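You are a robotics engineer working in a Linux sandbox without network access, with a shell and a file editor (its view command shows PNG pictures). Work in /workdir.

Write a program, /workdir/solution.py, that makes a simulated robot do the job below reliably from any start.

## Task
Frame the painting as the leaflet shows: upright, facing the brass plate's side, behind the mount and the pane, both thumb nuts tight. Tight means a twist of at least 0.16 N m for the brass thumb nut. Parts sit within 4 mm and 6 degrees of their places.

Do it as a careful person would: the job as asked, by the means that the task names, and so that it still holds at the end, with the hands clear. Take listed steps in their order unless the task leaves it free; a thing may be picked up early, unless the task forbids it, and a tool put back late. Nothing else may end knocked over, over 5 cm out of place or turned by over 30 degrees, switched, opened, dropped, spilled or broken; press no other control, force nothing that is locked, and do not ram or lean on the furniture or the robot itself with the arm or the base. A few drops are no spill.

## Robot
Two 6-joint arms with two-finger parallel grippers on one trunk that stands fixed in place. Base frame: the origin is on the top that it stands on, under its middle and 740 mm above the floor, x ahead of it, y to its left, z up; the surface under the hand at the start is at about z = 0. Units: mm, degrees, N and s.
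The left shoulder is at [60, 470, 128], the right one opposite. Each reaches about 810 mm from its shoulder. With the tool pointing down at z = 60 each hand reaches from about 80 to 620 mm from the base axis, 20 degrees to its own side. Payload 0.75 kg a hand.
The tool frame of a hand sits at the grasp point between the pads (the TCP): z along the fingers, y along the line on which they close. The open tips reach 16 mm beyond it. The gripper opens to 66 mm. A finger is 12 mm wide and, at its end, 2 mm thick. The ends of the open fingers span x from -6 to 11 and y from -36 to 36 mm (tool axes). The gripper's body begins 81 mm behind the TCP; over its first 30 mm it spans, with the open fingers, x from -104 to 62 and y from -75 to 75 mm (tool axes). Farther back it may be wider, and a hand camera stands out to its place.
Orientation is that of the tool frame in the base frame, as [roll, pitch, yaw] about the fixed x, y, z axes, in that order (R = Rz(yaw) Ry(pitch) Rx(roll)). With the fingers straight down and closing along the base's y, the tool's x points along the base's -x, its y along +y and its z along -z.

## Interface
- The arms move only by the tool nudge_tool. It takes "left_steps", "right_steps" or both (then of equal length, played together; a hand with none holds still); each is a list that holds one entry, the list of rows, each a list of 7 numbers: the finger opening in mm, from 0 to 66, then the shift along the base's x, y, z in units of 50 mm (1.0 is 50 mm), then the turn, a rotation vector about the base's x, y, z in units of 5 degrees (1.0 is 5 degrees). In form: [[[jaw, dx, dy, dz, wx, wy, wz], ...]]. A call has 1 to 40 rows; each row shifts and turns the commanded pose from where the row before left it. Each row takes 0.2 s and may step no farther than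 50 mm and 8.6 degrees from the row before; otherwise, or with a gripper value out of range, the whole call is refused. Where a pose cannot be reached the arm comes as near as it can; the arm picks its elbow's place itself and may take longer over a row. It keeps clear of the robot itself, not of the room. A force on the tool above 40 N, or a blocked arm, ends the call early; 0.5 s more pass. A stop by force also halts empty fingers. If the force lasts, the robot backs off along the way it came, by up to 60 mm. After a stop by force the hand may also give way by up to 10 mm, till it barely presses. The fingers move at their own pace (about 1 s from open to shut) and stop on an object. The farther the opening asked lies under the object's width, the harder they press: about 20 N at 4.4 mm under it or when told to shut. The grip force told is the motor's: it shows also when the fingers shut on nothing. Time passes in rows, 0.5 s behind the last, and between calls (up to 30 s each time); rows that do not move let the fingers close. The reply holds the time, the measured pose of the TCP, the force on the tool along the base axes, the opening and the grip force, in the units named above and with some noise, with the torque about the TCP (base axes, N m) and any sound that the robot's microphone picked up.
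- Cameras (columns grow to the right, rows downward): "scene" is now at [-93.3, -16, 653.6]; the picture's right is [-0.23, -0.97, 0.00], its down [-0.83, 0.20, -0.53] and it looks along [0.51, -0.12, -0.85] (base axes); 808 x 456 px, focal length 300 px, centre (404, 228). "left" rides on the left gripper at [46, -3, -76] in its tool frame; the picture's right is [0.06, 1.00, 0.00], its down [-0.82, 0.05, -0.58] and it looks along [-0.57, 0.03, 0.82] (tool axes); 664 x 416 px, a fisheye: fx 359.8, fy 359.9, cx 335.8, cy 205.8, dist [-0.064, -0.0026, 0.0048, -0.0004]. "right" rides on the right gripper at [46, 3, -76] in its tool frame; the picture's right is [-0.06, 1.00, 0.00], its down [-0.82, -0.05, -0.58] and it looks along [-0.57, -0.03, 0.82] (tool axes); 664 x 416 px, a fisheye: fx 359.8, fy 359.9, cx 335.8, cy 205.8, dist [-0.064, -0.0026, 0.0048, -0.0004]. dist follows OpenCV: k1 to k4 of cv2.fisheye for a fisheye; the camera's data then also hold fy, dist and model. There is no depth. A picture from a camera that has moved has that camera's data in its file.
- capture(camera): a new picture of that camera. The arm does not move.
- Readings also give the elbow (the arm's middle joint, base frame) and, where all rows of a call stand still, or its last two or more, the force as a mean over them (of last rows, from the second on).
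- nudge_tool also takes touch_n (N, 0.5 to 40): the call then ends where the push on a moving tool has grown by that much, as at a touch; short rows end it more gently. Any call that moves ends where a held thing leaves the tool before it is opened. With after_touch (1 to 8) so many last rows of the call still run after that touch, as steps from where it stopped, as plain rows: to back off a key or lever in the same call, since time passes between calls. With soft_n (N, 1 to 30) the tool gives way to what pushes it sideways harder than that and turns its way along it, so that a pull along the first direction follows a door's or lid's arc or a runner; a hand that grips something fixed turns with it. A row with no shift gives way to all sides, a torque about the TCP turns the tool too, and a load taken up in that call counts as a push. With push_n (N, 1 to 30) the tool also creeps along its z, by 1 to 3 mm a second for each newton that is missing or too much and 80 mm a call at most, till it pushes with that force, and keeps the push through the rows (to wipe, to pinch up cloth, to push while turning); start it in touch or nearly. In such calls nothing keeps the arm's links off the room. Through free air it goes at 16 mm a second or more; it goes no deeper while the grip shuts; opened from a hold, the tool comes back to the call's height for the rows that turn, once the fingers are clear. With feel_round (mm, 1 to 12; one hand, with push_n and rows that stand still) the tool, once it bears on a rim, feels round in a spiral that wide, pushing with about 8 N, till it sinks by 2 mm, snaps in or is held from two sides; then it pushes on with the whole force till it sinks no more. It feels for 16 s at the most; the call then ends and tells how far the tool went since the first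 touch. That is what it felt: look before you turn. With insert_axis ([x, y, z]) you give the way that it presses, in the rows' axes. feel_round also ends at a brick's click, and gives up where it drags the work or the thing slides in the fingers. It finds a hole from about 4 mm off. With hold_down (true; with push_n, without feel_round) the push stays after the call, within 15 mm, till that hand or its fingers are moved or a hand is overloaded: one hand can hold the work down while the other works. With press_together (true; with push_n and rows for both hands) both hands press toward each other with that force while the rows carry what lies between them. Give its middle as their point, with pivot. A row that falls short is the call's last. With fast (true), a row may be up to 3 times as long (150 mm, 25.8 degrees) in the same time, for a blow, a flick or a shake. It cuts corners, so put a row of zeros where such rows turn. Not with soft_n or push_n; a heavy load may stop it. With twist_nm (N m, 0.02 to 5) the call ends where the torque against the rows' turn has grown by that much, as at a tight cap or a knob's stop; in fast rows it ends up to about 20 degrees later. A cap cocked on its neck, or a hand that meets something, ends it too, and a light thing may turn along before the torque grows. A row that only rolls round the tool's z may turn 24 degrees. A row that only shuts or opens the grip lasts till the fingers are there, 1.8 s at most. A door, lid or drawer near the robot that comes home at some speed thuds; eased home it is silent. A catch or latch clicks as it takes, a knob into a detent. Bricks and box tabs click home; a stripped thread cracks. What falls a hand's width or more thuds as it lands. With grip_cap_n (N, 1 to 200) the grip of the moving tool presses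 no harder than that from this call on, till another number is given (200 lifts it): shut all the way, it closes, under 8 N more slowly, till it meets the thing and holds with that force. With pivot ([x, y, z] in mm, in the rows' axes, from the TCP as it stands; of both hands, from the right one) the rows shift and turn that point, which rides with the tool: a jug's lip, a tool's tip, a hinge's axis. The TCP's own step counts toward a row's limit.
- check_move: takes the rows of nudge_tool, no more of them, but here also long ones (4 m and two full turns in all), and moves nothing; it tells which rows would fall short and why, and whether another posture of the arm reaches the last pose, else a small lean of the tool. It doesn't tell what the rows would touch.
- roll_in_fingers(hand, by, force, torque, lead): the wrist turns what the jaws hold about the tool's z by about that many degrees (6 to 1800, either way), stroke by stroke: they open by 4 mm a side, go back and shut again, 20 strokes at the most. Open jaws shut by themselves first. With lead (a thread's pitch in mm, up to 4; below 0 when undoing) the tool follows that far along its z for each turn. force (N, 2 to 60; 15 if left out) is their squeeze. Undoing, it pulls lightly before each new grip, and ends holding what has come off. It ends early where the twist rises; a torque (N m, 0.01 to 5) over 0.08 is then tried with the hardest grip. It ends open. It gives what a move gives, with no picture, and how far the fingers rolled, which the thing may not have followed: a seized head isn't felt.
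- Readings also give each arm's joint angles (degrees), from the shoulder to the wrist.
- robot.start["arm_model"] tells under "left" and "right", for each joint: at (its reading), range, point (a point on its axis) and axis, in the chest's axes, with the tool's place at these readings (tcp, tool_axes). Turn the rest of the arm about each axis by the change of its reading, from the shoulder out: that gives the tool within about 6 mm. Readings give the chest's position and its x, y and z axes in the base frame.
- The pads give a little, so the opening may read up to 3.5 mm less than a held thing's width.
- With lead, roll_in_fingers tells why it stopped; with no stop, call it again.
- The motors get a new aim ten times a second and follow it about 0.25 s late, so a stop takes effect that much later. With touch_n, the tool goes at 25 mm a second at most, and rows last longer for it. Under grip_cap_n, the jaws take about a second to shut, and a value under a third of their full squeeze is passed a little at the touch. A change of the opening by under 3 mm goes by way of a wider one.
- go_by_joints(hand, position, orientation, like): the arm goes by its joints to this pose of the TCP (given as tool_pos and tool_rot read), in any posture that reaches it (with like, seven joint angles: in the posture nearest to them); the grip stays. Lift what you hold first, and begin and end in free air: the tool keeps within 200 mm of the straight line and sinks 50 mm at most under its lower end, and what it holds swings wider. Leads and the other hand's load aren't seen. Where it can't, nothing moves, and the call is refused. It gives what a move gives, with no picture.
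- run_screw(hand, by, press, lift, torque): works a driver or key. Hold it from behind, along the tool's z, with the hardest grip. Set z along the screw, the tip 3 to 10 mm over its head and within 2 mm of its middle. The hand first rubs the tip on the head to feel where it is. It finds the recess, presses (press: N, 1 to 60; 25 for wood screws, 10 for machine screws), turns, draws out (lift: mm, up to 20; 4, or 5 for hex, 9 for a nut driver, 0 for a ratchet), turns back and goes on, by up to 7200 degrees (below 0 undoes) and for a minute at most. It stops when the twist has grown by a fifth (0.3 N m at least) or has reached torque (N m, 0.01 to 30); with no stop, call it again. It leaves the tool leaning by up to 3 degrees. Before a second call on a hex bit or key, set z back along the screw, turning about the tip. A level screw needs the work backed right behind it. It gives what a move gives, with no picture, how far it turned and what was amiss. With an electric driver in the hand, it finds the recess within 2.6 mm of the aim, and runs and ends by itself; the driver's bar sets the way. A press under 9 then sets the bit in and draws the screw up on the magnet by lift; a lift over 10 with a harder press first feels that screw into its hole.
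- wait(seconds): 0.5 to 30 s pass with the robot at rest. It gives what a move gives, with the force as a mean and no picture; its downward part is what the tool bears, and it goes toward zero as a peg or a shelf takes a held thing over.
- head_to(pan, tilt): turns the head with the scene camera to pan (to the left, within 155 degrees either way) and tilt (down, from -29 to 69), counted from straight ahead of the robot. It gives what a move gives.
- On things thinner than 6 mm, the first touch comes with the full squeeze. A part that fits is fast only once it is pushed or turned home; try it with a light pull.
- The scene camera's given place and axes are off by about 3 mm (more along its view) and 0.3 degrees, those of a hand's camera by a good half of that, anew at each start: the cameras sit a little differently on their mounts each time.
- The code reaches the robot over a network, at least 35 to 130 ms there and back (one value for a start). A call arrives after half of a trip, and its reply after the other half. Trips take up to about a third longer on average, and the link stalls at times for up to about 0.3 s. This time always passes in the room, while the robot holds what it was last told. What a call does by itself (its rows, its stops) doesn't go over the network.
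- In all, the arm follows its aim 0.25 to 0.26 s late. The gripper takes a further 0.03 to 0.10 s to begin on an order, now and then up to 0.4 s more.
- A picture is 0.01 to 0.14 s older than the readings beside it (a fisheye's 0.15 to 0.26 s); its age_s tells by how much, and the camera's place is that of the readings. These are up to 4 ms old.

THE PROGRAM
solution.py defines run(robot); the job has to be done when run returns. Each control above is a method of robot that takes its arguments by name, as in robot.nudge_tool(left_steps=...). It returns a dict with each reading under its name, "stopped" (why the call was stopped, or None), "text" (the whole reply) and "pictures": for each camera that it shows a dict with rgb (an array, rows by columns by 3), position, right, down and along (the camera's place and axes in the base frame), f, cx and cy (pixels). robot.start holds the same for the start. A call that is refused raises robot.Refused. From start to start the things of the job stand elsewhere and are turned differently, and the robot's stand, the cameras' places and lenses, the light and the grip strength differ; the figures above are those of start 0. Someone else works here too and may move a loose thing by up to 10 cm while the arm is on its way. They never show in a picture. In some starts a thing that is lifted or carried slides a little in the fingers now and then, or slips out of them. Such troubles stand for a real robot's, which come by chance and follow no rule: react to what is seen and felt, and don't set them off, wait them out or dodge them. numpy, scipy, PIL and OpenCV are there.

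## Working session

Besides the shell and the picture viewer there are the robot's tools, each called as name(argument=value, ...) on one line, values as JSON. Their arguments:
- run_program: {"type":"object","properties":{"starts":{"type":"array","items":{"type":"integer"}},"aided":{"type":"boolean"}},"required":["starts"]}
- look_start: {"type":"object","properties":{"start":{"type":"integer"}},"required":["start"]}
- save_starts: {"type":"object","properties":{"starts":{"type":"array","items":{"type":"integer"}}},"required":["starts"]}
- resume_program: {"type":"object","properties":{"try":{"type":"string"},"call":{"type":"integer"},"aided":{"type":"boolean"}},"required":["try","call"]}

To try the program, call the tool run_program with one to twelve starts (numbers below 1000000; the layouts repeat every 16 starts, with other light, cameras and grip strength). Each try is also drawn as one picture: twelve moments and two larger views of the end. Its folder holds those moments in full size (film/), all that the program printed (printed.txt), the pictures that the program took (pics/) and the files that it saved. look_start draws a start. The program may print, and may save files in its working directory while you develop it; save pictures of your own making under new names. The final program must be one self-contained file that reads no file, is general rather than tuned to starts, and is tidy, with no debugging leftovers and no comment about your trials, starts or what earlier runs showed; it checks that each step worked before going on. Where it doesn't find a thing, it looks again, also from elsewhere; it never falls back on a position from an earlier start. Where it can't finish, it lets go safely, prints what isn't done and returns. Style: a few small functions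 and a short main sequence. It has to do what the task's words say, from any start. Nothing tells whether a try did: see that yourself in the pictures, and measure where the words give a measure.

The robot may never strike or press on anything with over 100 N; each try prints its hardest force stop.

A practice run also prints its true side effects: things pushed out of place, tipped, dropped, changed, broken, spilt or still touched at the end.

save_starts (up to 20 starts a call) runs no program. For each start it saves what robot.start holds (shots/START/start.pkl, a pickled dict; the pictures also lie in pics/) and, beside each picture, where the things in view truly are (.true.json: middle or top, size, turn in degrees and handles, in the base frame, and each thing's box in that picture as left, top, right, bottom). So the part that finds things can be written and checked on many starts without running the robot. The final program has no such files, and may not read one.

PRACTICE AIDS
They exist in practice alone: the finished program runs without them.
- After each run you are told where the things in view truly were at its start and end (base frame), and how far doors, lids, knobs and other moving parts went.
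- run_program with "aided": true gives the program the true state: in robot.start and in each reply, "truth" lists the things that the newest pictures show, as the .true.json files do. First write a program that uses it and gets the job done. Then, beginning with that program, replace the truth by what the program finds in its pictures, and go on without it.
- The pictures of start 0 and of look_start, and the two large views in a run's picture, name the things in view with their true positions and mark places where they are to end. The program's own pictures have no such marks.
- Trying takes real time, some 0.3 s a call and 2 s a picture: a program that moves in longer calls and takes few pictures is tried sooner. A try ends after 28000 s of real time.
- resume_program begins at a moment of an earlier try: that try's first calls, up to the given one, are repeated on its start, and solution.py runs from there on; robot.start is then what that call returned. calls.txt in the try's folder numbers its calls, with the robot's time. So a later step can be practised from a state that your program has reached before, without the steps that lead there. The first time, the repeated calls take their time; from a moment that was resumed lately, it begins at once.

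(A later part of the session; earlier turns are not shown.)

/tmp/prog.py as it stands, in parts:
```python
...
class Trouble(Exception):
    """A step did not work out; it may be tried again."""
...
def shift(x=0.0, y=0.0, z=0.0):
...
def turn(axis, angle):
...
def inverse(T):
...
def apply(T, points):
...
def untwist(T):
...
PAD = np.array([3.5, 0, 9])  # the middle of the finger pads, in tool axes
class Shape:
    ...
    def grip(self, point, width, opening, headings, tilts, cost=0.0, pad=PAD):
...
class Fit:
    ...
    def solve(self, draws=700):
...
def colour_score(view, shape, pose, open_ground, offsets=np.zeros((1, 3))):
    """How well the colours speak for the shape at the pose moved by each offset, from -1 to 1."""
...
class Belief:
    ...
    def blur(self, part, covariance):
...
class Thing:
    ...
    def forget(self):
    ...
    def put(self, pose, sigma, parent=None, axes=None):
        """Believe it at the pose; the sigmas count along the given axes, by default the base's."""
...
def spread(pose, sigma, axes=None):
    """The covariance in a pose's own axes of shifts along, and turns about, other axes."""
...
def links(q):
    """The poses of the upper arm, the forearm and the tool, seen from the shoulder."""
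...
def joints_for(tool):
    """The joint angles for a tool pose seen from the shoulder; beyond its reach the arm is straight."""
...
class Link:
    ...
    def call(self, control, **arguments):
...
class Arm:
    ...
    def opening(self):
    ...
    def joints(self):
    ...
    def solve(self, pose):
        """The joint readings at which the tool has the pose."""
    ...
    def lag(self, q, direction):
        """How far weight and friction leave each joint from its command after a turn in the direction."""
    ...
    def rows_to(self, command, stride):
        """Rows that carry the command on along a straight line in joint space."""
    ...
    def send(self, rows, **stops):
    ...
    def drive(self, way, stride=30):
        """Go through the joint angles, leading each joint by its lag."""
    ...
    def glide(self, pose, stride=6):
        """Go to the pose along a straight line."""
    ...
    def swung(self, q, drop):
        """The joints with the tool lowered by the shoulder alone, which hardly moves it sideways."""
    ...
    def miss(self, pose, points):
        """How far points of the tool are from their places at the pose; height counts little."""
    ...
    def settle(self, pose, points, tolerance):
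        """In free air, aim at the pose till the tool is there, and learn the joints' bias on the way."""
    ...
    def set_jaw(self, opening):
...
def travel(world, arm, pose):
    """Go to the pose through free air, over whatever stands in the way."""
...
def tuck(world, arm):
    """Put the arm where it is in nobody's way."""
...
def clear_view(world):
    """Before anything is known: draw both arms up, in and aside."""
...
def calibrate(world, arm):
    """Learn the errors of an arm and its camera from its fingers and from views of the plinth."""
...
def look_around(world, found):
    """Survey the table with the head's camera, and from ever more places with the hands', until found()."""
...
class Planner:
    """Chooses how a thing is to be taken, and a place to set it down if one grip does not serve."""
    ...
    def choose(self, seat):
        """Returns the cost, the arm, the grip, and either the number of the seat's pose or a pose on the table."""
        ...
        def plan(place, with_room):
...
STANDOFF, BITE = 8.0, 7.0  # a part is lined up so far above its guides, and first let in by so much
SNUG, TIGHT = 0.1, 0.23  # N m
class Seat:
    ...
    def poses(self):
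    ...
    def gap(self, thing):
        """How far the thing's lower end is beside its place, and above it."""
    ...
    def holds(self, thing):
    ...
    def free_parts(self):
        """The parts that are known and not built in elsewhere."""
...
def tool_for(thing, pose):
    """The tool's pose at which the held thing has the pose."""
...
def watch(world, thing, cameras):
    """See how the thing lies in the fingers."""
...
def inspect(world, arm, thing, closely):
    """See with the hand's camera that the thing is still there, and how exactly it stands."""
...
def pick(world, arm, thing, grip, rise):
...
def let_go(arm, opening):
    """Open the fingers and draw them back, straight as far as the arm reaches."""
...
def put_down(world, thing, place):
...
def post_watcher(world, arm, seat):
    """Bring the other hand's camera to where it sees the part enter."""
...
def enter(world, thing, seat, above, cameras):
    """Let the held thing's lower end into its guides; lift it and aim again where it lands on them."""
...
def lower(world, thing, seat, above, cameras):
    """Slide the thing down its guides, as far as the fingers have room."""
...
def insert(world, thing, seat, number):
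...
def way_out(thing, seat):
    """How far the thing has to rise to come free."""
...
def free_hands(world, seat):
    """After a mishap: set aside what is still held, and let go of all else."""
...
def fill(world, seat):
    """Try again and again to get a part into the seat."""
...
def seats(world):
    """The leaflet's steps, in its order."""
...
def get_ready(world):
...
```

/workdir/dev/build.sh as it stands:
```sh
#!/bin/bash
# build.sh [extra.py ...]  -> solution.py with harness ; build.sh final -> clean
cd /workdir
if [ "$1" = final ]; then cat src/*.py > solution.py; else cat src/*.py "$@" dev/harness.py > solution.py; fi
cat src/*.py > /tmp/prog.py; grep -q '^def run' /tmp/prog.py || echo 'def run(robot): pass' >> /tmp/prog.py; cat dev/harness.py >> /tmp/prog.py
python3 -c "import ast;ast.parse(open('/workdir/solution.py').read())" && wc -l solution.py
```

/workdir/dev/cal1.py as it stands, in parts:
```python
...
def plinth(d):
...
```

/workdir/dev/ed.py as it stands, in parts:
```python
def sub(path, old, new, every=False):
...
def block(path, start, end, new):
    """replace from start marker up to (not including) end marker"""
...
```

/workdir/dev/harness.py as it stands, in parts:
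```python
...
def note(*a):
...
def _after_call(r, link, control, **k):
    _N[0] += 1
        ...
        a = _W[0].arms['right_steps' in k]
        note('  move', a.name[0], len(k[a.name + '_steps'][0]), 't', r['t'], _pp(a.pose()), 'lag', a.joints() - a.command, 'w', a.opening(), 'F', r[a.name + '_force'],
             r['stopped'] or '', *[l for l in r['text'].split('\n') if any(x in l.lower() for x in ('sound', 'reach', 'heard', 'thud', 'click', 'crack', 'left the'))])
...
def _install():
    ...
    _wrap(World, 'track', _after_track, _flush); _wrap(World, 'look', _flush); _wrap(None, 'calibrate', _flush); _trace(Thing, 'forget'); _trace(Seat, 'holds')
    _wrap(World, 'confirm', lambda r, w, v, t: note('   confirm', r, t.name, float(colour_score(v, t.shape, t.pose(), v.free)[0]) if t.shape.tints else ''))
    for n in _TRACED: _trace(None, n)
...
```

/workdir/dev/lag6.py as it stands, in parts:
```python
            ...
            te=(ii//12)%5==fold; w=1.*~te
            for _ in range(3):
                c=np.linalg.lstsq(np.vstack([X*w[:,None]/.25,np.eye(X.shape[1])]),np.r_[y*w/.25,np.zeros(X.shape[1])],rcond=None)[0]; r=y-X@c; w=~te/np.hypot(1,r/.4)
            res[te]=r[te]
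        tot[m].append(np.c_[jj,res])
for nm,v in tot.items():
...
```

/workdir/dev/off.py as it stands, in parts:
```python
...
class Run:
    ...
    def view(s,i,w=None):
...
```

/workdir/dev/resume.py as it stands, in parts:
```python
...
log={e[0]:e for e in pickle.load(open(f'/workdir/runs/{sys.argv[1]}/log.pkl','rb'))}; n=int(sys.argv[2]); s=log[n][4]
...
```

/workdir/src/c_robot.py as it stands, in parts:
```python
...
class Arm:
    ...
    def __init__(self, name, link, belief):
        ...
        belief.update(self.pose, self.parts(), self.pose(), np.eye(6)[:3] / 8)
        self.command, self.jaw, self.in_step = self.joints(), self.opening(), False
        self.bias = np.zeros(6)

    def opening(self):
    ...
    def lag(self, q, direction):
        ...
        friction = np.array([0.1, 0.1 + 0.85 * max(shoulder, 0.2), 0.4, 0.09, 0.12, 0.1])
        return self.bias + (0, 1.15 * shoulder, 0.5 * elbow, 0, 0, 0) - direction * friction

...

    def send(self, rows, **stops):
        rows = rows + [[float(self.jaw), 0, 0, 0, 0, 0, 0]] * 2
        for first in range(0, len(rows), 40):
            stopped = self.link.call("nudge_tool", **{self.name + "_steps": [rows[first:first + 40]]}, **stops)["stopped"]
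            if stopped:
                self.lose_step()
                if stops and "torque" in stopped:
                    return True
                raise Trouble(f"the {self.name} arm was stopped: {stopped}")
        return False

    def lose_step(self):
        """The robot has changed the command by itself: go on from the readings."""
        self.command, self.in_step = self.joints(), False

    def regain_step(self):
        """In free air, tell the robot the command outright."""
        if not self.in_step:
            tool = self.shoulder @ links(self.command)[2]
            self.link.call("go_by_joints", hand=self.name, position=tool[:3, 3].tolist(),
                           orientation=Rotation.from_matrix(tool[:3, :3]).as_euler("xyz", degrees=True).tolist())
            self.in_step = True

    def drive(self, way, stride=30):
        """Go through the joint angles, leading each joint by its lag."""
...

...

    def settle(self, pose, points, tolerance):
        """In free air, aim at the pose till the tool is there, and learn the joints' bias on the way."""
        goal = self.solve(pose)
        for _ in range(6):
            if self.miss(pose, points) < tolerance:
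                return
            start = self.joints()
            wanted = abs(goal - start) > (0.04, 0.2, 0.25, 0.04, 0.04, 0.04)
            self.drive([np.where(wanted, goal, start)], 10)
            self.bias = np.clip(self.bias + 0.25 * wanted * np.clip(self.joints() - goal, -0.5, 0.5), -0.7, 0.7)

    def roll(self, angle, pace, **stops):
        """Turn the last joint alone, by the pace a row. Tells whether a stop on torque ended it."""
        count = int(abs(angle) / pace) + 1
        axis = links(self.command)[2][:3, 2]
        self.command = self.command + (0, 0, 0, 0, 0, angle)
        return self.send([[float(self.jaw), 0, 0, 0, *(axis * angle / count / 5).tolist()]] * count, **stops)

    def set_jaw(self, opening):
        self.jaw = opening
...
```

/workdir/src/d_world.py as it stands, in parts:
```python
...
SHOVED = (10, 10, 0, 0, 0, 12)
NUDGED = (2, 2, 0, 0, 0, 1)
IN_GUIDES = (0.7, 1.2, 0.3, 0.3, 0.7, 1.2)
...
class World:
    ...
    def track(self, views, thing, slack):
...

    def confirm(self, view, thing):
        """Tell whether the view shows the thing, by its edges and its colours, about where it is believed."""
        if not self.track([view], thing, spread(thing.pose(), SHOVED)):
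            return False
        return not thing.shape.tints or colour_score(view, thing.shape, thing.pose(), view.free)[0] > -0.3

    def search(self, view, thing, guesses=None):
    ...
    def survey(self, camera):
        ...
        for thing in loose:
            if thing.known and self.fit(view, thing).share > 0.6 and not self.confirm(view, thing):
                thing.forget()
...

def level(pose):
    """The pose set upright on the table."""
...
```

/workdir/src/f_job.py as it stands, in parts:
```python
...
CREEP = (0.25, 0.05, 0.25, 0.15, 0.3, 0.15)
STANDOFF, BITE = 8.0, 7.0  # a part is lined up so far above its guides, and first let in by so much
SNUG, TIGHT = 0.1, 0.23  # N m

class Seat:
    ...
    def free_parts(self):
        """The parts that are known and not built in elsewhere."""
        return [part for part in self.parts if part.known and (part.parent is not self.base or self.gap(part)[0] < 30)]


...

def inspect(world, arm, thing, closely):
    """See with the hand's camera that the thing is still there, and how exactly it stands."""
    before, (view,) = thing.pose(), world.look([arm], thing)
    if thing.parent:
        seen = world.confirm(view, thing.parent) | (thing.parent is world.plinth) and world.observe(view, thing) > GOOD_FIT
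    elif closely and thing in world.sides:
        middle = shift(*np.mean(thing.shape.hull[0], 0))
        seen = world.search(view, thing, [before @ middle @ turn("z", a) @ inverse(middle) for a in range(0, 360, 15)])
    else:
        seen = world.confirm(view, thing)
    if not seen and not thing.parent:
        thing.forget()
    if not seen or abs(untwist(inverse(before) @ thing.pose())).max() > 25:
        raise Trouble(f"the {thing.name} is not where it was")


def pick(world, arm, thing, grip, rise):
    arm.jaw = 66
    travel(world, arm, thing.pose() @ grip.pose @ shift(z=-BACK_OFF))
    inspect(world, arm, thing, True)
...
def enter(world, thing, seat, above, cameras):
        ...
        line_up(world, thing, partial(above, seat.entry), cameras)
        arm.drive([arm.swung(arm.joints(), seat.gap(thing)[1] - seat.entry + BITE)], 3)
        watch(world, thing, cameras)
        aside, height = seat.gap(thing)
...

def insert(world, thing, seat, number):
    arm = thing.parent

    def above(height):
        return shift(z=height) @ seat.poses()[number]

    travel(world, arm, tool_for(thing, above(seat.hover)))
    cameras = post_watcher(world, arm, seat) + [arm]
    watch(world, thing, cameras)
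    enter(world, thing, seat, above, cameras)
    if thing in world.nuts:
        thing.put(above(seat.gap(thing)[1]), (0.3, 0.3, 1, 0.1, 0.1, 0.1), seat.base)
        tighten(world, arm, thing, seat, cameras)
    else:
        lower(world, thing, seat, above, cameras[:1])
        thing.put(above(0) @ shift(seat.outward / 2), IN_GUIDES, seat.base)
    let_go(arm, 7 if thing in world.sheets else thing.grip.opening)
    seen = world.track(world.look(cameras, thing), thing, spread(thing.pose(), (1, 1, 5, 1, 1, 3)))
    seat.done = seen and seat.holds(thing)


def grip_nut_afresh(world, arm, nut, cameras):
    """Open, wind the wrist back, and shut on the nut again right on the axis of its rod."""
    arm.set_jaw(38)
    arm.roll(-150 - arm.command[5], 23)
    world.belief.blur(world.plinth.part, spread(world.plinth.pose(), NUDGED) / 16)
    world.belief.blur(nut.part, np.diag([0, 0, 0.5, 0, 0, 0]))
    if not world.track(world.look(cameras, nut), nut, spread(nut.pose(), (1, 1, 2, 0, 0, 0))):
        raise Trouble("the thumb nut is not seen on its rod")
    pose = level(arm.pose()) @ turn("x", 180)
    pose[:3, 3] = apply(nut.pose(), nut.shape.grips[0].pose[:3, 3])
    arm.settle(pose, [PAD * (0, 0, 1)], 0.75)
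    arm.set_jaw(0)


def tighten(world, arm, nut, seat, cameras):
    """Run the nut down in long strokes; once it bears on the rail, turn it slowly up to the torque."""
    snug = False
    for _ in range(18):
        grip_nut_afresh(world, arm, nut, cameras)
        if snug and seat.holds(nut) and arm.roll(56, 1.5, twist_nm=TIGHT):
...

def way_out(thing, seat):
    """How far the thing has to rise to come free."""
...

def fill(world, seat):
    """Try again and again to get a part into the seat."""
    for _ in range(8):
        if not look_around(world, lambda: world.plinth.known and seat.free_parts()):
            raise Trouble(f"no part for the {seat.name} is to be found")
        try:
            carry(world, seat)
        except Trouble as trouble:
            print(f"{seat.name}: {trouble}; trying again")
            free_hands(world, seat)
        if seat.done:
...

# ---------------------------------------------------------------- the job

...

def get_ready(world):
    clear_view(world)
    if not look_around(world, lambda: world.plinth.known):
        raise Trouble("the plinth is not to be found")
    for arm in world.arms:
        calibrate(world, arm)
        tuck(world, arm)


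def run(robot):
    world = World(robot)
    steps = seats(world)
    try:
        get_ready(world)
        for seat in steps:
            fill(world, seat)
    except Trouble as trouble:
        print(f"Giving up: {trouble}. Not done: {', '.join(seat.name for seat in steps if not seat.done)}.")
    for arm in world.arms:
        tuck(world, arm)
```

```bash
cd /workdir/dev && cp -r ../src /tmp/src_012 && cat > e1.py <<'E'
from ed import *
sub('c','''        self.command, self.jaw, self.in_step = self.joints(), self.opening(), False
        self.bias = np.zeros(6)
''','''        self.command, self.jaw, self.in_step = self.at_ease(), self.opening(), False
''')
sub('c','return self.bias + (0, 1.15 * shoulder, 0.5 * elbow, 0, 0, 0) - direction * friction','''return np.array([0, 1.15 * shoulder, 0.5 * elbow, 0, 0, 0]) - direction * friction

    def at_ease(self):
        """The command under which the arm stays where it is and presses on nothing."""
        return self.joints() - self.lag(self.joints(), 0)''')
block('c','    def send(self','    def drive(','''    def send(self, rows, **stops):
        """Play the rows and come to rest. Tells whether a stop on torque ended them."""
        rows = rows + [[float(self.jaw), 0, 0, 0, 0, 0, 0]] * 2
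        for first in range(0, len(rows), 40):
            steps = {self.name + "_steps": [rows[first:first + 40]]}
            stopped = self.link.call("nudge_tool", **steps, **stops)["stopped"]
            if stopped:
                self.command, self.in_step = self.at_ease(), False
                if stops and "torque" in stopped:
                    return True
                raise Trouble(f"the {self.name} arm was {stopped}")
        return False

    def regain_step(self):
        """A stop changes the command; in free air, tell it to the robot outright again."""
        if not self.in_step:
            tool = self.shoulder @ links(self.command)[2]
            self.link.call("go_by_joints", hand=self.name, position=tool[:3, 3].tolist(),
                           orientation=Rotation.from_matrix(tool[:3, :3]).as_euler("xyz", degrees=True).tolist(),
                           like=list(self.link.reading[self.name + "_joint angles"]))
            self.in_step = True

''')
block('c','    def settle(self','    def set_jaw','''    def settle(self, pose, points, tolerance):
        """In free air, aim at the pose till the tool is there. What it misses by shows the command's drift."""
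        goal = self.solve(pose)
        for tries in range(10):
            if self.miss(pose, points) < tolerance * max(1, 0.5 + tries / 8):
                return
            start = self.joints()
            wanted = abs(goal - start) > (0.04, 0.2, 0.25, 0.04, 0.04, 0.04)
            self.drive([np.where(wanted, goal, start)], 10)
            self.command = self.command + wanted * np.clip(self.joints() - goal, -0.6, 0.6) / (3.5 + tries / 2)

    def roll(self, angle, pace, slide=(0, 0, 0), **stops):
        """Turn the tool about its own axis, by the pace a row. Tells whether a stop on torque ended it."""
        count, tool = int(abs(angle) / pace) + 1, links(self.command)[2]
        self.command = joints_for(shift(*slide) @ tool @ turn("z", angle))
        row = np.r_[self.jaw, np.divide(slide, 50 * count), tool[:3, 2] * angle / (5 * count)]
        return self.send([row.tolist()] * count, **stops)

''')
sub('d','''    def confirm(self, view, thing):
        """Tell whether the view shows the thing, by its edges and its colours, about where it is believed."""
        if not self.track([view], thing, spread(thing.pose(), SHOVED)):
            return False
        return not thing.shape.tints or colour_score(view, thing.shape, thing.pose(), view.free)[0] > -0.3
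''','''    def confirm(self, views, thing):
        """Tell whether the views show the thing's edges, and the first its colours, about where it is believed."""
        return self.track(views, thing, spread(thing.pose(), SHOVED)) and has_its_colours(views[0], thing)
''')
sub('d','not self.confirm(view, thing)','not self.confirm([view], thing)')
sub('d','''def level(pose):''','''def has_its_colours(view, thing):
    return not thing.shape.tints or colour_score(view, thing.shape, thing.pose(), view.free)[0] > -0.3


def level(pose):''')
block('f','def inspect(','def pick(','''def inspect(world, arm, thing, closely):
    """See with the hand's camera that the thing is still there, and how exactly it stands."""
    before, views = thing.pose(), world.look([arm, world.head] if thing.parent else [arm], thing)
    if thing.parent:
        seen = world.track(views, thing.parent, spread(thing.parent.pose(), SHOVED))
        world.track(views, thing, spread(before, IN_GUIDES, before))
    elif closely and thing in world.sides:
        middle = shift(*np.mean(thing.shape.hull[0], 0))
        turned = [before @ middle @ turn("z", angle) @ inverse(middle) for angle in range(0, 360, 15)]
        seen = world.search(views[0], thing, turned)
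    else:
        seen = world.confirm(views, thing)
    if not seen and not thing.parent:
        thing.forget()
    if not seen or abs(untwist(inverse(before) @ thing.pose())).max() > 25:
        raise Trouble(f"the {thing.name} is not where it was")


''')
sub('f','''        arm.drive([arm.swung(arm.joints(), seat.gap(thing)[1] - seat.entry + BITE)], 3)
        watch''','''        for _ in range(3):
            if seat.gap(thing)[1] > seat.entry - 3.2:
                arm.drive([arm.swung(arm.joints(), seat.gap(thing)[1] - seat.entry + BITE)], 3)
        watch''')
block('f','def insert(','def way_out(','''def insert(world, thing, seat, number):
    arm = thing.parent

    def above(height):
        return shift(z=height) @ seat.poses()[number]

    travel(world, arm, tool_for(thing, above(seat.hover)))
    cameras = post_watcher(world, arm, seat) + [arm]
    watch(world, thing, cameras)
    enter(world, thing, seat, above, cameras)
    if thing in world.nuts:
        thing.put(above(seat.gap(thing)[1]), (0.3, 0.3, 1, 0.1, 0.1, 0.1), seat.base)
        tighten(world, arm, thing, seat, cameras)
    else:
        lower(world, thing, seat, above, cameras[:1])
        thing.put(above(0) @ shift(seat.outward / 2), IN_GUIDES, seat.base)
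    leave(world, arm, thing, seat, cameras)


def leave(world, arm, thing, seat, cameras):
    """Let go of the thing and see whether it sits in its seat."""
    let_go(arm, 7 if thing in world.sheets else thing.grip.opening)
    seen = world.track(world.look(cameras, thing), thing, spread(thing.pose(), SETTLED))
    seat.done = seen and seat.holds(thing)


def over_nut(arm, nut, height):
    """The tool upright on the nut's axis, so far above its grip."""
    pose = level(arm.pose()) @ turn("x", 180)
    pose[:3, 3] = apply(nut.pose(), nut.shape.grips[0].pose[:3, 3] + (0, 0, height))
    return pose


def grip_nut_afresh(world, arm, nut, cameras):
    """Open, lift the fingers off the rail, wind the wrist back and shut on the nut again."""
    arm.send(arm.rows_to(arm.at_ease(), 10))
    arm.set_jaw(44)
    arm.glide(over_nut(arm, nut, 9))
    arm.regain_step()
    arm.roll(-150 - arm.command[5], 23)
    world.belief.blur(world.plinth.part, spread(world.plinth.pose(), NUDGED) / 16)
    world.belief.blur(nut.part, np.diag([0, 0, 0.5, 0, 0, 0]))
    views = world.look(cameras, nut)
    if not (world.plinth_seen and world.track(views, nut, spread(nut.pose(), (1, 1, 2, 0, 0, 0)))):
        if world.plinth_seen and not has_its_colours(views[-1], nut):
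            nut.forget()
        raise Trouble("the thumb nut is not seen on its rod")
    arm.settle(over_nut(arm, nut, 0.5), [PAD * (0, 0, 1)], 0.75)
    arm.set_jaw(0)


def tighten(world, arm, nut, seat, cameras):
    """Run the nut down in long strokes; once it bears on the rail, turn it slowly up to the torque, twice."""
    home, stops = nut.pose()[:2, 3], 0
    for _ in range(20):
        grip_nut_afresh(world, arm, nut, cameras)
        if stops and seat.holds(nut):
            stopped = arm.roll(56, 1.5, twist_nm=TIGHT)
        else:
            keep_in_place = np.clip(home - nut.pose()[:2, 3], -3, 3)
            stopped = arm.roll(146 - arm.command[5], 8, (*keep_in_place, -0.8), twist_nm=SNUG)
        stops = stops + 1 if stopped and seat.holds(nut) else 0
        if stops == 3:
            return
    raise Trouble("the thumb nut does not get tight")


def carry(world, seat):
    """Take a part and bring it to the seat, or to a place on the table from where it can be brought there."""
    plans = [(Planner(world, part).choose(seat), part) for part in seat.free_parts()]
    (cost, arm, grip, where), thing = min(plans, key=lambda plan: plan[0][0])
    if cost == np.inf:
        raise Trouble(f"no arm can bring the {thing.name} to its place")
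    grip.cost += 1
    if thing in world.nuts and thing.parent:
        arm.jaw = grip.opening
        travel(world, arm, thing.pose() @ grip.pose @ shift(z=-24))
        cameras = post_watcher(world, arm, seat) + [arm]
        tighten(world, arm, thing, seat, cameras)
        leave(world, arm, thing, seat, cameras)
    elif np.ndim(where):
        pick(world, arm, thing, grip, way_out(thing, seat))
        put_down(world, thing, where)
    else:
        pick(world, arm, thing, grip, way_out(thing, seat))
        insert(world, thing, seat, where)
    grip.cost -= 1


''')
sub('f','''        """The parts that are known and not built in elsewhere."""
        return [part for part in self.parts if part.known and (part.parent is not self.base or self.gap(part)[0] < 30)]
''','''        """The part that is at this seat already, or else those that are known and not built in elsewhere."""
        known = [part for part in self.parts if part.known]
        return ([part for part in known if part.parent is self.base and self.gap(part)[0] < 30]
                or [part for part in known if part.parent is not self.base])
''')
sub('f','STANDOFF, BITE =','SETTLED = (1, 1, 5, 1, 1, 3)\nSTANDOFF, BITE =')
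block('f','def fill(','# ---------------------------------------------------------------- the job','''def fill(world, seat):
    """One go at getting a part into the seat. Tells whether it sits there."""
    free_hands(world, seat)
    if not look_around(world, lambda: world.plinth.known and seat.free_parts()):
        raise Trouble("the part is not to be found")
    carry(world, seat)
    return seat.done


''')
block('f','def get_ready(','','''def get_ready(world):
    if not world.plinth.known:
        clear_view(world)
    if not look_around(world, lambda: world.plinth.known):
        raise Trouble("the plinth is not to be found")
    for arm in world.arms:
        calibrate(world, arm)
        tuck(world, arm)
    return True


def stand_clear(world, seat):
    free_hands(world, seat)
    for arm in world.arms:
        tuck(world, arm)
    return True


def persist(tries, name, step, *arguments):
    """Repeat the step till it tells that it is done."""
    for _ in range(tries):
        try:
            if step(*arguments):
                return True
        except Trouble as trouble:
            print(f"{name}: {trouble}")
    return False


def run(robot):
    world = World(robot)
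    steps = seats(world)
    seat = steps[0]
    if persist(3, "getting ready", get_ready, world):
        for seat in steps:
            if not persist(8, seat.name, fill, world, seat):
                break
    persist(3, "standing clear", stand_clear, world, seat)
    undone = [seat.name for seat in steps if not seat.done]
    print(f"Not done: {', '.join(undone)}." if undone else "The painting is framed.")
''')
sub('dev/harness.py',"lambda r, w, v, t: note('   confirm', r, t.name, float(colour_score(v, t.shape, t.pose(), v.free)[0])","lambda r, w, v, t: note('   confirm', r, t.name, float(colour_score(v[0], t.shape, t.pose(), v[0].free)[0])")
sub('dev/harness.py',"'F', r[a.name + '_force'],","'Tz %.2f' % (links(a.joints())[2][:3, 2] @ r[a.name + '_ft_torque']),")
E
python3 e1.py && cat resume.py x_nut.py; grep -n "go_by" -A1 ../runs/012_start20/trace.txt | sed -n 7,9p | cut -c1-220; python3 - <<'E'
from off import *
R=Run('012_start20')
for i in (1,4,385,386):
    e=R.log[i]; n=e[2].get('hand','right'); print(e[1],e[2].get('position'),e[2].get('orientation'),e[3][n+'_tool_pos'],e[3][n+'_tool_rot'])
print([k for k in e[3]])
E
```

```text
# resume.py RUN CALL > x_state.py : embeds the world's state at that (non-move) call
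import sys,pickle,base64,zlib
log={e[0]:e for e in pickle.load(open(f'/workdir/runs/{sys.argv[1]}/log.pkl','rb'))}; n=int(sys.argv[2]); s=log[n][4]
s['reading']=None
print(f'''
def _resumed(robot):
    import base64, zlib, pickle
    world = World(robot); _restore(world, pickle.loads(zlib.decompress(base64.b64decode({base64.b64encode(zlib.compress(pickle.dumps(s)))!r})))); _N[0] = {n}
    return world
''')
def run(robot):
    world = _resumed(robot); arm = world.arms[1]; link = world.link; nut = world.nuts[0]
    def rep(tag, r):
        c = link.call("capture", camera="left"); t = min((t for t in c['truth'] if 'nut' in t['name']), key=lambda t: -t['centre'][2])
        note('NUT', tag, 'q5 %.1f' % arm.joints()[5], 'T', r['right_ft_torque'], 'w', arm.opening(), r['right_gripper_force'], t['centre'], t['yaw'], t['foot_top_z'], r['stopped'], r.get('sound'))
    def roll(by, per=8, **k):
        axis = links(arm.command)[2][:3, 2]; n = int(np.ceil(abs(by) / per))
        r = link.call("nudge_tool", right_steps=[[[arm.jaw, 0, 0, 0, *(axis * by / n / 5)]] * n + [[arm.jaw, 0, 0, 0, 0, 0, 0]] * 2], **k)
        arm.command = arm.command + np.eye(6)[5] * by
        if r['stopped']: arm.lose_step()
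        return r
    z = 161.5; done = False
    for stroke in range(10):
        arm.set_jaw(36)
        roll(-150 - arm.command[5], 23)
        q = arm.joints(); R = level(arm.pose()); R[:3, 3] = 0
        goal = shift(*apply(world.plinth.pose(), (0, -ROD_Y, z + 20.5))) @ R @ turn("x", 180)
        arm.settle(goal, [PAD * (0, 0, 1)], 0.6)
        arm.set_jaw(0); rep('shut', link.reading)
        r = roll(296, twist_nm=0.1); rep('stroke', r)
        z -= 0.6
        if r['stopped']: break
    for k in range(16):
        r = roll(3 if k < 10 else 8); rep('step', r)
    arm.set_jaw(48); arm.glide(arm.pose() @ shift(z=-40), 8); tuck(world, arm)
    for radius, tilt, az in ((130, 0, 30), (150, 0, 30), (170, 0, 30), (190, 0, 30), (210, 0, 30), (150, 0, 0), (130, -20, 30), (150, -20, 30), (110, -20, 30)):
        out = []
        for rollv in range(-150, 151, 30):
            keep = arm.command.copy(); rows = []
            P = shift(60, -470, 20) @ turn("z", az) @ shift(radius) @ turn("y", -tilt) @ DOWN @ turn("z", rollv)
            for h in (250, 200, 150, 100, 50, 0): rows += arm.rows_to(joints_for(inverse(arm.shoulder) @ shift(z=h) @ P), 30)
            arm.command = keep
            try: r = robot.check_move(right_steps=[rows[:40]])
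            except robot.Refused as e: note('REF', str(e)); continue
            note('CHK', radius, tilt, az, rollv, len(rows), {k: v for k, v in r.items() if k not in ('text', 'truth', 'pictures')} if radius == 130 and rollv == 0 else '', r['text'][:260].replace('\n', ' '))
1096:386 go_by_joints {'hand': 'right', 'position': [389.21155139826345, -128.99061372760104, 120.08002083761102], 'orientation': [177.21347578233033, -2.4624164973178893, 125.45184057039948]} None 
1097-387   move r 27 t 755.60 [262.1 -487.5 303.4 | 179.7 -0.1 175.1] lag [-0.11  1.31 -0.23 -0.04 -0.07 -0.13] w 12.00 F [8.7, 0.0, 5.6] 
--
go_by_joints [384.39999999999986, 268.0, 221.50000000000003] [179.6, -0.5999999999999881, 179.99999999999997] [384.6, 267.9, 221.0] [179.5, -0.6, 180.0]
go_by_joints [289.90000000000003, -10.599999999999966, 219.50000000000006] [-179.2, -0.39999999999998787, -179.9] [289.9, -10.7, 215.7] [-178.7, -0.7, 180.0]
nudge_tool None None [388.3, -129.5, 103.7] [179.0, -2.1, 125.3]
go_by_joints [389.21155139826345, -128.99061372760104, 120.08002083761102] [177.21347578233033, -2.4624164973178893, 125.45184057039948] [387.9, -129.9, 104.2] [179.2, -2.1, 125.3]
['stopped', 'text', 't', 'left_tool_pos', 'left_tool_rot', 'left_force', 'left_ft_torque', 'left_gripper_width', 'left_gripper_force', 'left_joint angles', 'left_elbow', 'right_tool_pos', 'right_tool_rot', 'right_force', 'right_ft_torque', 'right_gripper_width', 'right_gripper_force', 'right_joint angles', 'right_elbow', 'chest position', 'chest axes', 'head pan, tilt', 'truth', 'pictures']
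```

```bash
cd /workdir/dev && python3 - <<'E'
from ed import *
sub('f','SNUG, TIGHT = 0.1, 0.23','SNUG, TIGHT = 0.1, 0.2')
E
cat > x_torque.py <<'E'

_tighten = tighten
def tighten(world, arm, nut, seat, cameras):
    _tighten(world, arm, nut, seat, cameras)
    out = []
    for a in (2, 2, 2, 6, 6, 6):
        arm.roll(a, 1.5); out.append(round(float(links(arm.joints())[2][:3, 2] @ world.link.reading[arm.name + '_ft_torque']), 2))
    note('TORQUE', out, world.link.reading[arm.name + '_gripper_force'])
E
./build.sh dev/x_torque.py; cat t_dry.py; python3 t_dry.py 1 3 2>&1 | tail -5
```

```text
1757 solution.py
# dry run with ideal kinematics and no pictures: catches crashes and path trouble
from t_plan import *
import traceback
def dry(n):
    w=mk(n); S=pickle.load(open(f'/workdir/shots/{n}/start.pkl','rb')); N=[0,0]; worst=[]
    def call(control,**k):
        N[0]+=1
        for a in w.arms:
            if a.name+'_steps' in k:
                rows=np.array(k[a.name+'_steps'][0]); N[1]+=len(rows); assert norm(rows[:,1:4],axis=1).max()<=1 and norm(rows[:,4:],axis=1).max()*5<=(8.6 if rows[:,1:4].any() else 24),rows
                setq(w,a,a.shoulder@links(a.command)[2]); w.link.reading[a.name+'_gripper_width']=a.jaw or W[0]
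        return dict(w.link.reading,stopped='torque' if 'twist_nm' in k else None)
    w.link.call=call; w.look=lambda *a,**k:[0]; w.track=w.confirm=w.search=w.observe=w.survey=lambda *a:True; w.plinth_seen=True; W=[0]
    for a in w.arms: a.lag=lambda q,d:np.zeros(6); a.command=a.joints()
    op=prog.pick
    def pk(world,arm,thing,grip,r): W[0]=grip.width; return op(world,arm,thing,grip,r)
    prog.pick=pk; ow=prog.post_watcher
    def pw(*a): r=ow(*a); worst.append(len(r)); return r
    prog.post_watcher=pw; t0=time.time()
    try:
        for seat in seats(w): seat.holds=lambda t:True; fill(w,seat)
    except Trouble as e: print(seat.name,e,[f.name for f in traceback.extract_tb(e.__traceback__)][2:])
    prog.pick=op; prog.post_watcher=ow
    print(n,N,worst,'%.0fs'%(time.time()-t0),flush=True)
for n in map(int,sys.argv[1:]): dry(n)
1 [151, 1767] [1, 1, 1, 1, 1, 1, 1] 22s
3 [154, 1771] [1, 1, 1, 1, 1, 1, 1] 13s
```

run_program(starts=[17,18,26,32,38,45], aided=true)

```text
start 17: the program ran to its end; ended at 1328 s after 679 calls; force stops 0; side effects: none; picture: runs/013_start17/film.png
truly, at the start (base frame, mm): grooved frame side middle [160.0, -70.0, 52.0], turned 175.0 degrees; grooved frame side middle [278.0, -171.0, 52.0], turned 43.0 degrees; wheat field painting middle [266.0, 307.0, 65.0], turned -67.0 degrees; cream window mount middle [367.0, 350.0, 65.0], turned -67.0 degrees; clear pane middle [317.0, 329.0, 65.0], turned -67.0 degrees; frame top rail middle [179.0, 80.0, 11.0], turned -105.0 degrees; brass thumb nut middle [275.0, -288.0, 11.0], turned -116.0 degrees; brass thumb nut middle [360.0, -423.0, 11.0], turned -131.0 degrees; slate plinth middle [330.0, 100.0, 83.0], turned -90.0 degrees; slotted block middle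 [317.0, 329.0, 15.0], turned -67.0 degrees; leaflet middle [546.0, -280.0, 133.0], turned -106.0 degrees
truly, at the end (base frame, mm): grooved frame side middle [330.0, 182.0, 88.0], turned 89.0 degrees; grooved frame side middle [327.0, 16.0, 88.0], turned -91.0 degrees; wheat field painting middle [338.0, 99.0, 87.0], turned -91.0 degrees; cream window mount middle [329.0, 99.0, 87.0], turned -91.0 degrees; clear pane middle [319.0, 100.0, 87.0], turned -91.0 degrees; frame top rail middle [329.0, 99.0, 145.0], turned -91.0 degrees; brass thumb nut middle [330.0, 185.0, 166.0], turned 126.0 degrees; brass thumb nut middle [327.0, 13.0, 166.0], turned -56.0 degrees; slotted block middle [317.0, 329.0, 15.0], turned -67.0 degrees; leaflet middle [546.0, -280.0, 133.0], turned -106.0 degrees
The painting is framed.
calls 679 cpu 128 troubles 0

start 18: the program ran to its end; ended at 1207 s after 630 calls; force stops 0; side effects: none; picture: runs/013_start18/film.png
truly, at the start (base frame, mm): grooved frame side middle [284.0, -225.0, 52.0], turned 1.0 degrees; grooved frame side middle [300.0, -342.0, 52.0], turned 12.0 degrees; wheat field painting middle [230.0, 229.0, 65.0], turned -53.0 degrees; cream window mount middle [318.0, 295.0, 65.0], turned -53.0 degrees; clear pane middle [274.0, 262.0, 65.0], turned -53.0 degrees; frame top rail middle [390.0, -292.0, 11.0], turned -76.0 degrees; brass thumb nut middle [182.0, -265.0, 11.0], turned -16.0 degrees; brass thumb nut middle [234.0, -396.0, 11.0], turned -86.0 degrees; slate plinth middle [330.0, -50.0, 83.0], turned -90.0 degrees; slotted block middle [274.0, 262.0, 15.0], turned -53.0 degrees; leaflet middle [603.0, -388.0, 133.0], turned -95.0 degrees
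truly, at the end (base frame, mm): grooved frame side middle [333.0, 41.0, 88.0], turned 89.0 degrees; grooved frame side middle [328.0, -125.0, 88.0], turned -93.0 degrees; wheat field painting middle [340.0, -41.0, 87.0], turned -91.0 degrees; cream window mount middle [330.0, -42.0, 87.0], turned -91.0 degrees; clear pane middle [321.0, -42.0, 87.0], turned -91.0 degrees; frame top rail middle [331.0, -43.0, 145.0], turned -91.0 degrees; brass thumb nut middle [328.0, -128.0, 166.0], turned -112.0 degrees; brass thumb nut middle [333.0, 44.0, 166.0], turned -15.0 degrees; slotted block middle [274.0, 262.0, 15.0], turned -53.0 degrees; leaflet middle [603.0, -388.0, 133.0], turned -95.0 degrees
The painting is framed.
calls 630 cpu 108 troubles 0

start 26: the program ran to its end; ended at 1284 s after 674 calls; force stops 0; side effects: none; picture: runs/013_start26/film.png
truly, at the start (base frame, mm): grooved frame side middle [377.0, -119.0, 52.0], turned 112.0 degrees; grooved frame side middle [170.0, -140.0, 52.0], turned -90.0 degrees; wheat field painting middle [251.0, 419.0, 65.0], turned -125.0 degrees; cream window mount middle [341.0, 357.0, 65.0], turned -125.0 degrees; clear pane middle [296.0, 388.0, 65.0], turned -125.0 degrees; frame top rail middle [462.0, 37.0, 11.0], turned 85.0 degrees; brass thumb nut middle [370.0, -299.0, 11.0], turned -121.0 degrees; brass thumb nut middle [401.0, -222.0, 11.0], turned -29.0 degrees; slate plinth middle [330.0, 100.0, 83.0], turned -90.0 degrees; slotted block middle [296.0, 388.0, 15.0], turned -125.0 degrees; leaflet middle [611.0, -243.0, 133.0], turned -89.0 degrees
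truly, at the end (base frame, mm): grooved frame side middle [330.0, 181.0, 88.0], turned 90.0 degrees; grooved frame side middle [327.0, 15.0, 88.0], turned -93.0 degrees; wheat field painting middle [338.0, 98.0, 87.0], turned -91.0 degrees; cream window mount middle [329.0, 99.0, 87.0], turned -91.0 degrees; clear pane middle [319.0, 99.0, 87.0], turned -91.0 degrees; frame top rail middle [328.0, 97.0, 145.0], turned 89.0 degrees; brass thumb nut middle [330.0, 184.0, 166.0], turned 161.0 degrees; brass thumb nut middle [327.0, 12.0, 166.0], turned -175.0 degrees; slotted block middle [296.0, 388.0, 15.0], turned -125.0 degrees
The painting is framed.
calls 674 cpu 133 troubles 0

start 32: the program ran to its end; ended at 1233 s after 611 calls; force stops 0; side effects: none; picture: runs/013_start32/film.png
truly, at the start (base frame, mm): grooved frame side middle [234.0, -77.0, 52.0], turned 4.0 degrees; grooved frame side middle [134.0, -86.0, 52.0], turned 125.0 degrees; wheat field painting middle [362.0, 295.0, 65.0], turned -112.0 degrees; cream window mount middle [464.0, 254.0, 65.0], turned -112.0 degrees; clear pane middle [413.0, 274.0, 65.0], turned -112.0 degrees; frame top rail middle [257.0, -374.0, 11.0], turned -5.0 degrees; brass thumb nut middle [165.0, -209.0, 11.0], turned -72.0 degrees; brass thumb nut middle [366.0, -454.0, 11.0], turned 168.0 degrees; slate plinth middle [330.0, 50.0, 83.0], turned -90.0 degrees; slotted block middle [413.0, 274.0, 15.0], turned -112.0 degrees; leaflet middle [597.0, -237.0, 133.0], turned -98.0 degrees
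truly, at the end (base frame, mm): grooved frame side middle [328.0, -35.0, 88.0], turned -90.0 degrees; grooved frame side middle [330.0, 131.0, 88.0], turned 90.0 degrees; wheat field painting middle [339.0, 47.0, 87.0], turned -91.0 degrees; cream window mount middle [330.0, 48.0, 87.0], turned -91.0 degrees; clear pane middle [320.0, 47.0, 87.0], turned -91.0 degrees; frame top rail middle [329.0, 48.0, 145.0], turned -91.0 degrees; brass thumb nut middle [330.0, 134.0, 166.0], turned -121.0 degrees; brass thumb nut middle [328.0, -38.0, 166.0], turned -129.0 degrees; slotted block middle [413.0, 274.0, 15.0], turned -112.0 degrees
left side: the side is not where it was
The painting is framed.
calls 611 cpu 114 troubles 1

start 38: the program ran to its end; ended at 1229 s after 606 calls; force stops 0; side effects: none; picture: runs/013_start38/film.png
truly, at the start (base frame, mm): grooved frame side middle [167.0, 50.0, 52.0], turned -55.0 degrees; grooved frame side middle [142.0, -76.0, 52.0], turned 122.0 degrees; wheat field painting middle [340.0, 364.0, 65.0], turned -93.0 degrees; cream window mount middle [450.0, 357.0, 65.0], turned -93.0 degrees; clear pane middle [395.0, 360.0, 65.0], turned -93.0 degrees; frame top rail middle [369.0, -136.0, 11.0], turned 80.0 degrees; brass thumb nut middle [325.0, -276.0, 11.0], turned 31.0 degrees; brass thumb nut middle [215.0, -340.0, 11.0], turned -113.0 degrees; slotted block middle [395.0, 360.0, 15.0], turned -93.0 degrees; slate plinth middle [280.0, 100.0, 83.0], turned -90.0 degrees; leaflet middle [566.0, -252.0, 133.0], turned -89.0 degrees
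truly, at the end (base frame, mm): grooved frame side middle [276.0, 7.0, 88.0], turned -92.0 degrees; grooved frame side middle [278.0, 172.0, 88.0], turned 89.0 degrees; wheat field painting middle [287.0, 90.0, 87.0], turned -90.0 degrees; cream window mount middle [277.0, 90.0, 87.0], turned -91.0 degrees; clear pane middle [268.0, 90.0, 87.0], turned -91.0 degrees; frame top rail middle [277.0, 90.0, 145.0], turned 89.0 degrees; brass thumb nut middle [276.0, 3.0, 166.0], turned 46.0 degrees; brass thumb nut middle [278.0, 175.0, 166.0], turned -142.0 degrees; slotted block middle [395.0, 360.0, 15.0], turned -93.0 degrees; leaflet middle [566.0, -252.0, 133.0], turned -89.0 degrees
The painting is framed.
calls 606 cpu 111 troubles 0

start 45: the program ran to its end; ended at 1244 s after 657 calls; force stops 0; side effects: none; picture: runs/013_start45/film.png
truly, at the start (base frame, mm): grooved frame side middle [143.0, -132.0, 52.0], turned -167.0 degrees; grooved frame side middle [159.0, -237.0, 52.0], turned 113.0 degrees; wheat field painting middle [312.0, 360.0, 65.0], turned -119.0 degrees; cream window mount middle [408.0, 306.0, 65.0], turned -119.0 degrees; clear pane middle [360.0, 333.0, 65.0], turned -119.0 degrees; frame top rail middle [301.0, -187.0, 11.0], turned -79.0 degrees; brass thumb nut middle [284.0, -359.0, 11.0], turned -91.0 degrees; brass thumb nut middle [249.0, -503.0, 11.0], turned 119.0 degrees; slotted block middle [360.0, 333.0, 15.0], turned -119.0 degrees; slate plinth middle [230.0, 50.0, 83.0], turned -90.0 degrees; leaflet middle [510.0, -326.0, 133.0], turned -91.0 degrees
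truly, at the end (base frame, mm): grooved frame side middle [230.0, 129.0, 88.0], turned 89.0 degrees; grooved frame side middle [221.0, -37.0, 88.0], turned -92.0 degrees; wheat field painting middle [235.0, 45.0, 87.0], turned -93.0 degrees; cream window mount middle [226.0, 47.0, 87.0], turned -93.0 degrees; clear pane middle [216.0, 46.0, 87.0], turned -93.0 degrees; frame top rail middle [226.0, 47.0, 145.0], turned 87.0 degrees; brass thumb nut middle [221.0, -39.0, 166.0], turned -86.0 degrees; brass thumb nut middle [230.0, 132.0, 166.0], turned -34.0 degrees; slotted block middle [360.0, 333.0, 15.0], turned -119.0 degrees; leaflet middle [510.0, -326.0, 133.0], turned -91.0 degrees
The painting is framed.
calls 657 cpu 121 troubles 0
```

```bash
cd /workdir; cp -r src /workdir/dev/src_013; for s in 17 18 26 32 38 45; do echo "== $s"; grep -E "TORQUE|move . (39|40) .*w 2[23]" runs/013_start$s/trace.txt | sed -E 's/^([0-9]+) +move (.) ([0-9]+).*Tz (-?[0-9.]+) *(stopped in row ([0-9]+))?.*/\4\/\6/' | tr '\n' ' ' | sed 's/\] [0-9.]* /&\n/g'; done
```

```text
== 17
-0.03/ -0.06/ -0.04/ -0.03/ -0.01/ -0.04/ -0.07/ 0.07/7 -0.12/ 0.17/3 -0.13/ 0.11/2 0.05/3 0.00/3 482 TORQUE [-0.27, -0.2, -0.22, -0.08, -0.08, -0.1] 20.60 
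-0.01/ -0.05/ -0.05/ -0.04/ -0.03/ -0.02/ -0.06/ 0.19/16 -0.06/ 0.24/3 0.00/7 0.03/7 672 TORQUE [-0.24, -0.25, -0.23, -0.19, -0.14, -0.09] 19.80 
== 18
-0.04/ -0.05/ -0.05/ -0.06/ -0.06/ -0.06/ -0.04/ 0.16/16 0.05/7 0.09/5 423 TORQUE [-0.24, -0.26, -0.27, -0.26, -0.24, -0.15] 27.00 
-0.05/ -0.06/ -0.07/ -0.04/ -0.09/ -0.02/ -0.02/ 0.16/21 0.09/11 0.11/11 623 TORQUE [-0.25, -0.25, -0.25, -0.23, -0.17, -0.13] 27.40 
== 26
-0.03/ -0.07/ -0.09/ -0.05/ -0.09/ -0.02/ -0.08/ 0.20/14 0.09/14 0.14/16 482 TORQUE [-0.24, -0.28, -0.26, -0.09, -0.17, -0.18] 32.80 
-0.03/ -0.04/ -0.03/ -0.04/ -0.06/ -0.06/ -0.08/ 0.10/15 0.01/5 0.10/4 667 TORQUE [-0.28, -0.29, -0.31, -0.24, -0.13, -0.04] 33.30 
== 32
-0.05/ -0.05/ -0.07/ -0.05/ -0.09/ -0.08/ -0.05/ 0.13/16 0.08/5 0.16/4 421 TORQUE [-0.28, -0.32, -0.3, -0.36, -0.3, -0.2] 33.50 
-0.04/ -0.05/ -0.06/ -0.03/ -0.05/ 0.01/ -0.02/ 0.19/14 0.10/6 0.02/4 604 TORQUE [-0.29, -0.3, -0.33, -0.4, -0.44, -0.33] 33.00 
== 38
-0.09/ -0.06/ -0.04/ -0.07/ -0.09/ -0.06/ -0.04/ 0.16/19 -0.20/ 0.15/2 0.14/19 0.07/19 424 TORQUE [-0.23, -0.29, -0.25, -0.21, -0.14, -0.1] 20.60 
-0.01/ -0.08/ -0.02/ -0.08/ -0.00/ -0.02/ -0.06/ 0.17/15 0.02/18 0.08/17 599 TORQUE [-0.2, -0.28, -0.27, -0.24, -0.23, -0.15] 21.00 
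== 45
-0.05/ -0.07/ -0.12/ -0.08/ -0.08/ -0.06/ -0.01/ 0.14/17 0.02/6 0.07/4 464 TORQUE [-0.27, -0.3, -0.34, -0.33, -0.14, -0.2] 33.40 
-0.02/ -0.04/ -0.04/ -0.05/ -0.07/ -0.05/ -0.06/ -0.06/ 0.17/14 0.16/15 0.07/16 650 TORQUE [-0.19, -0.3, -0.35, -0.4, -0.4, -0.34] 32.70 
```

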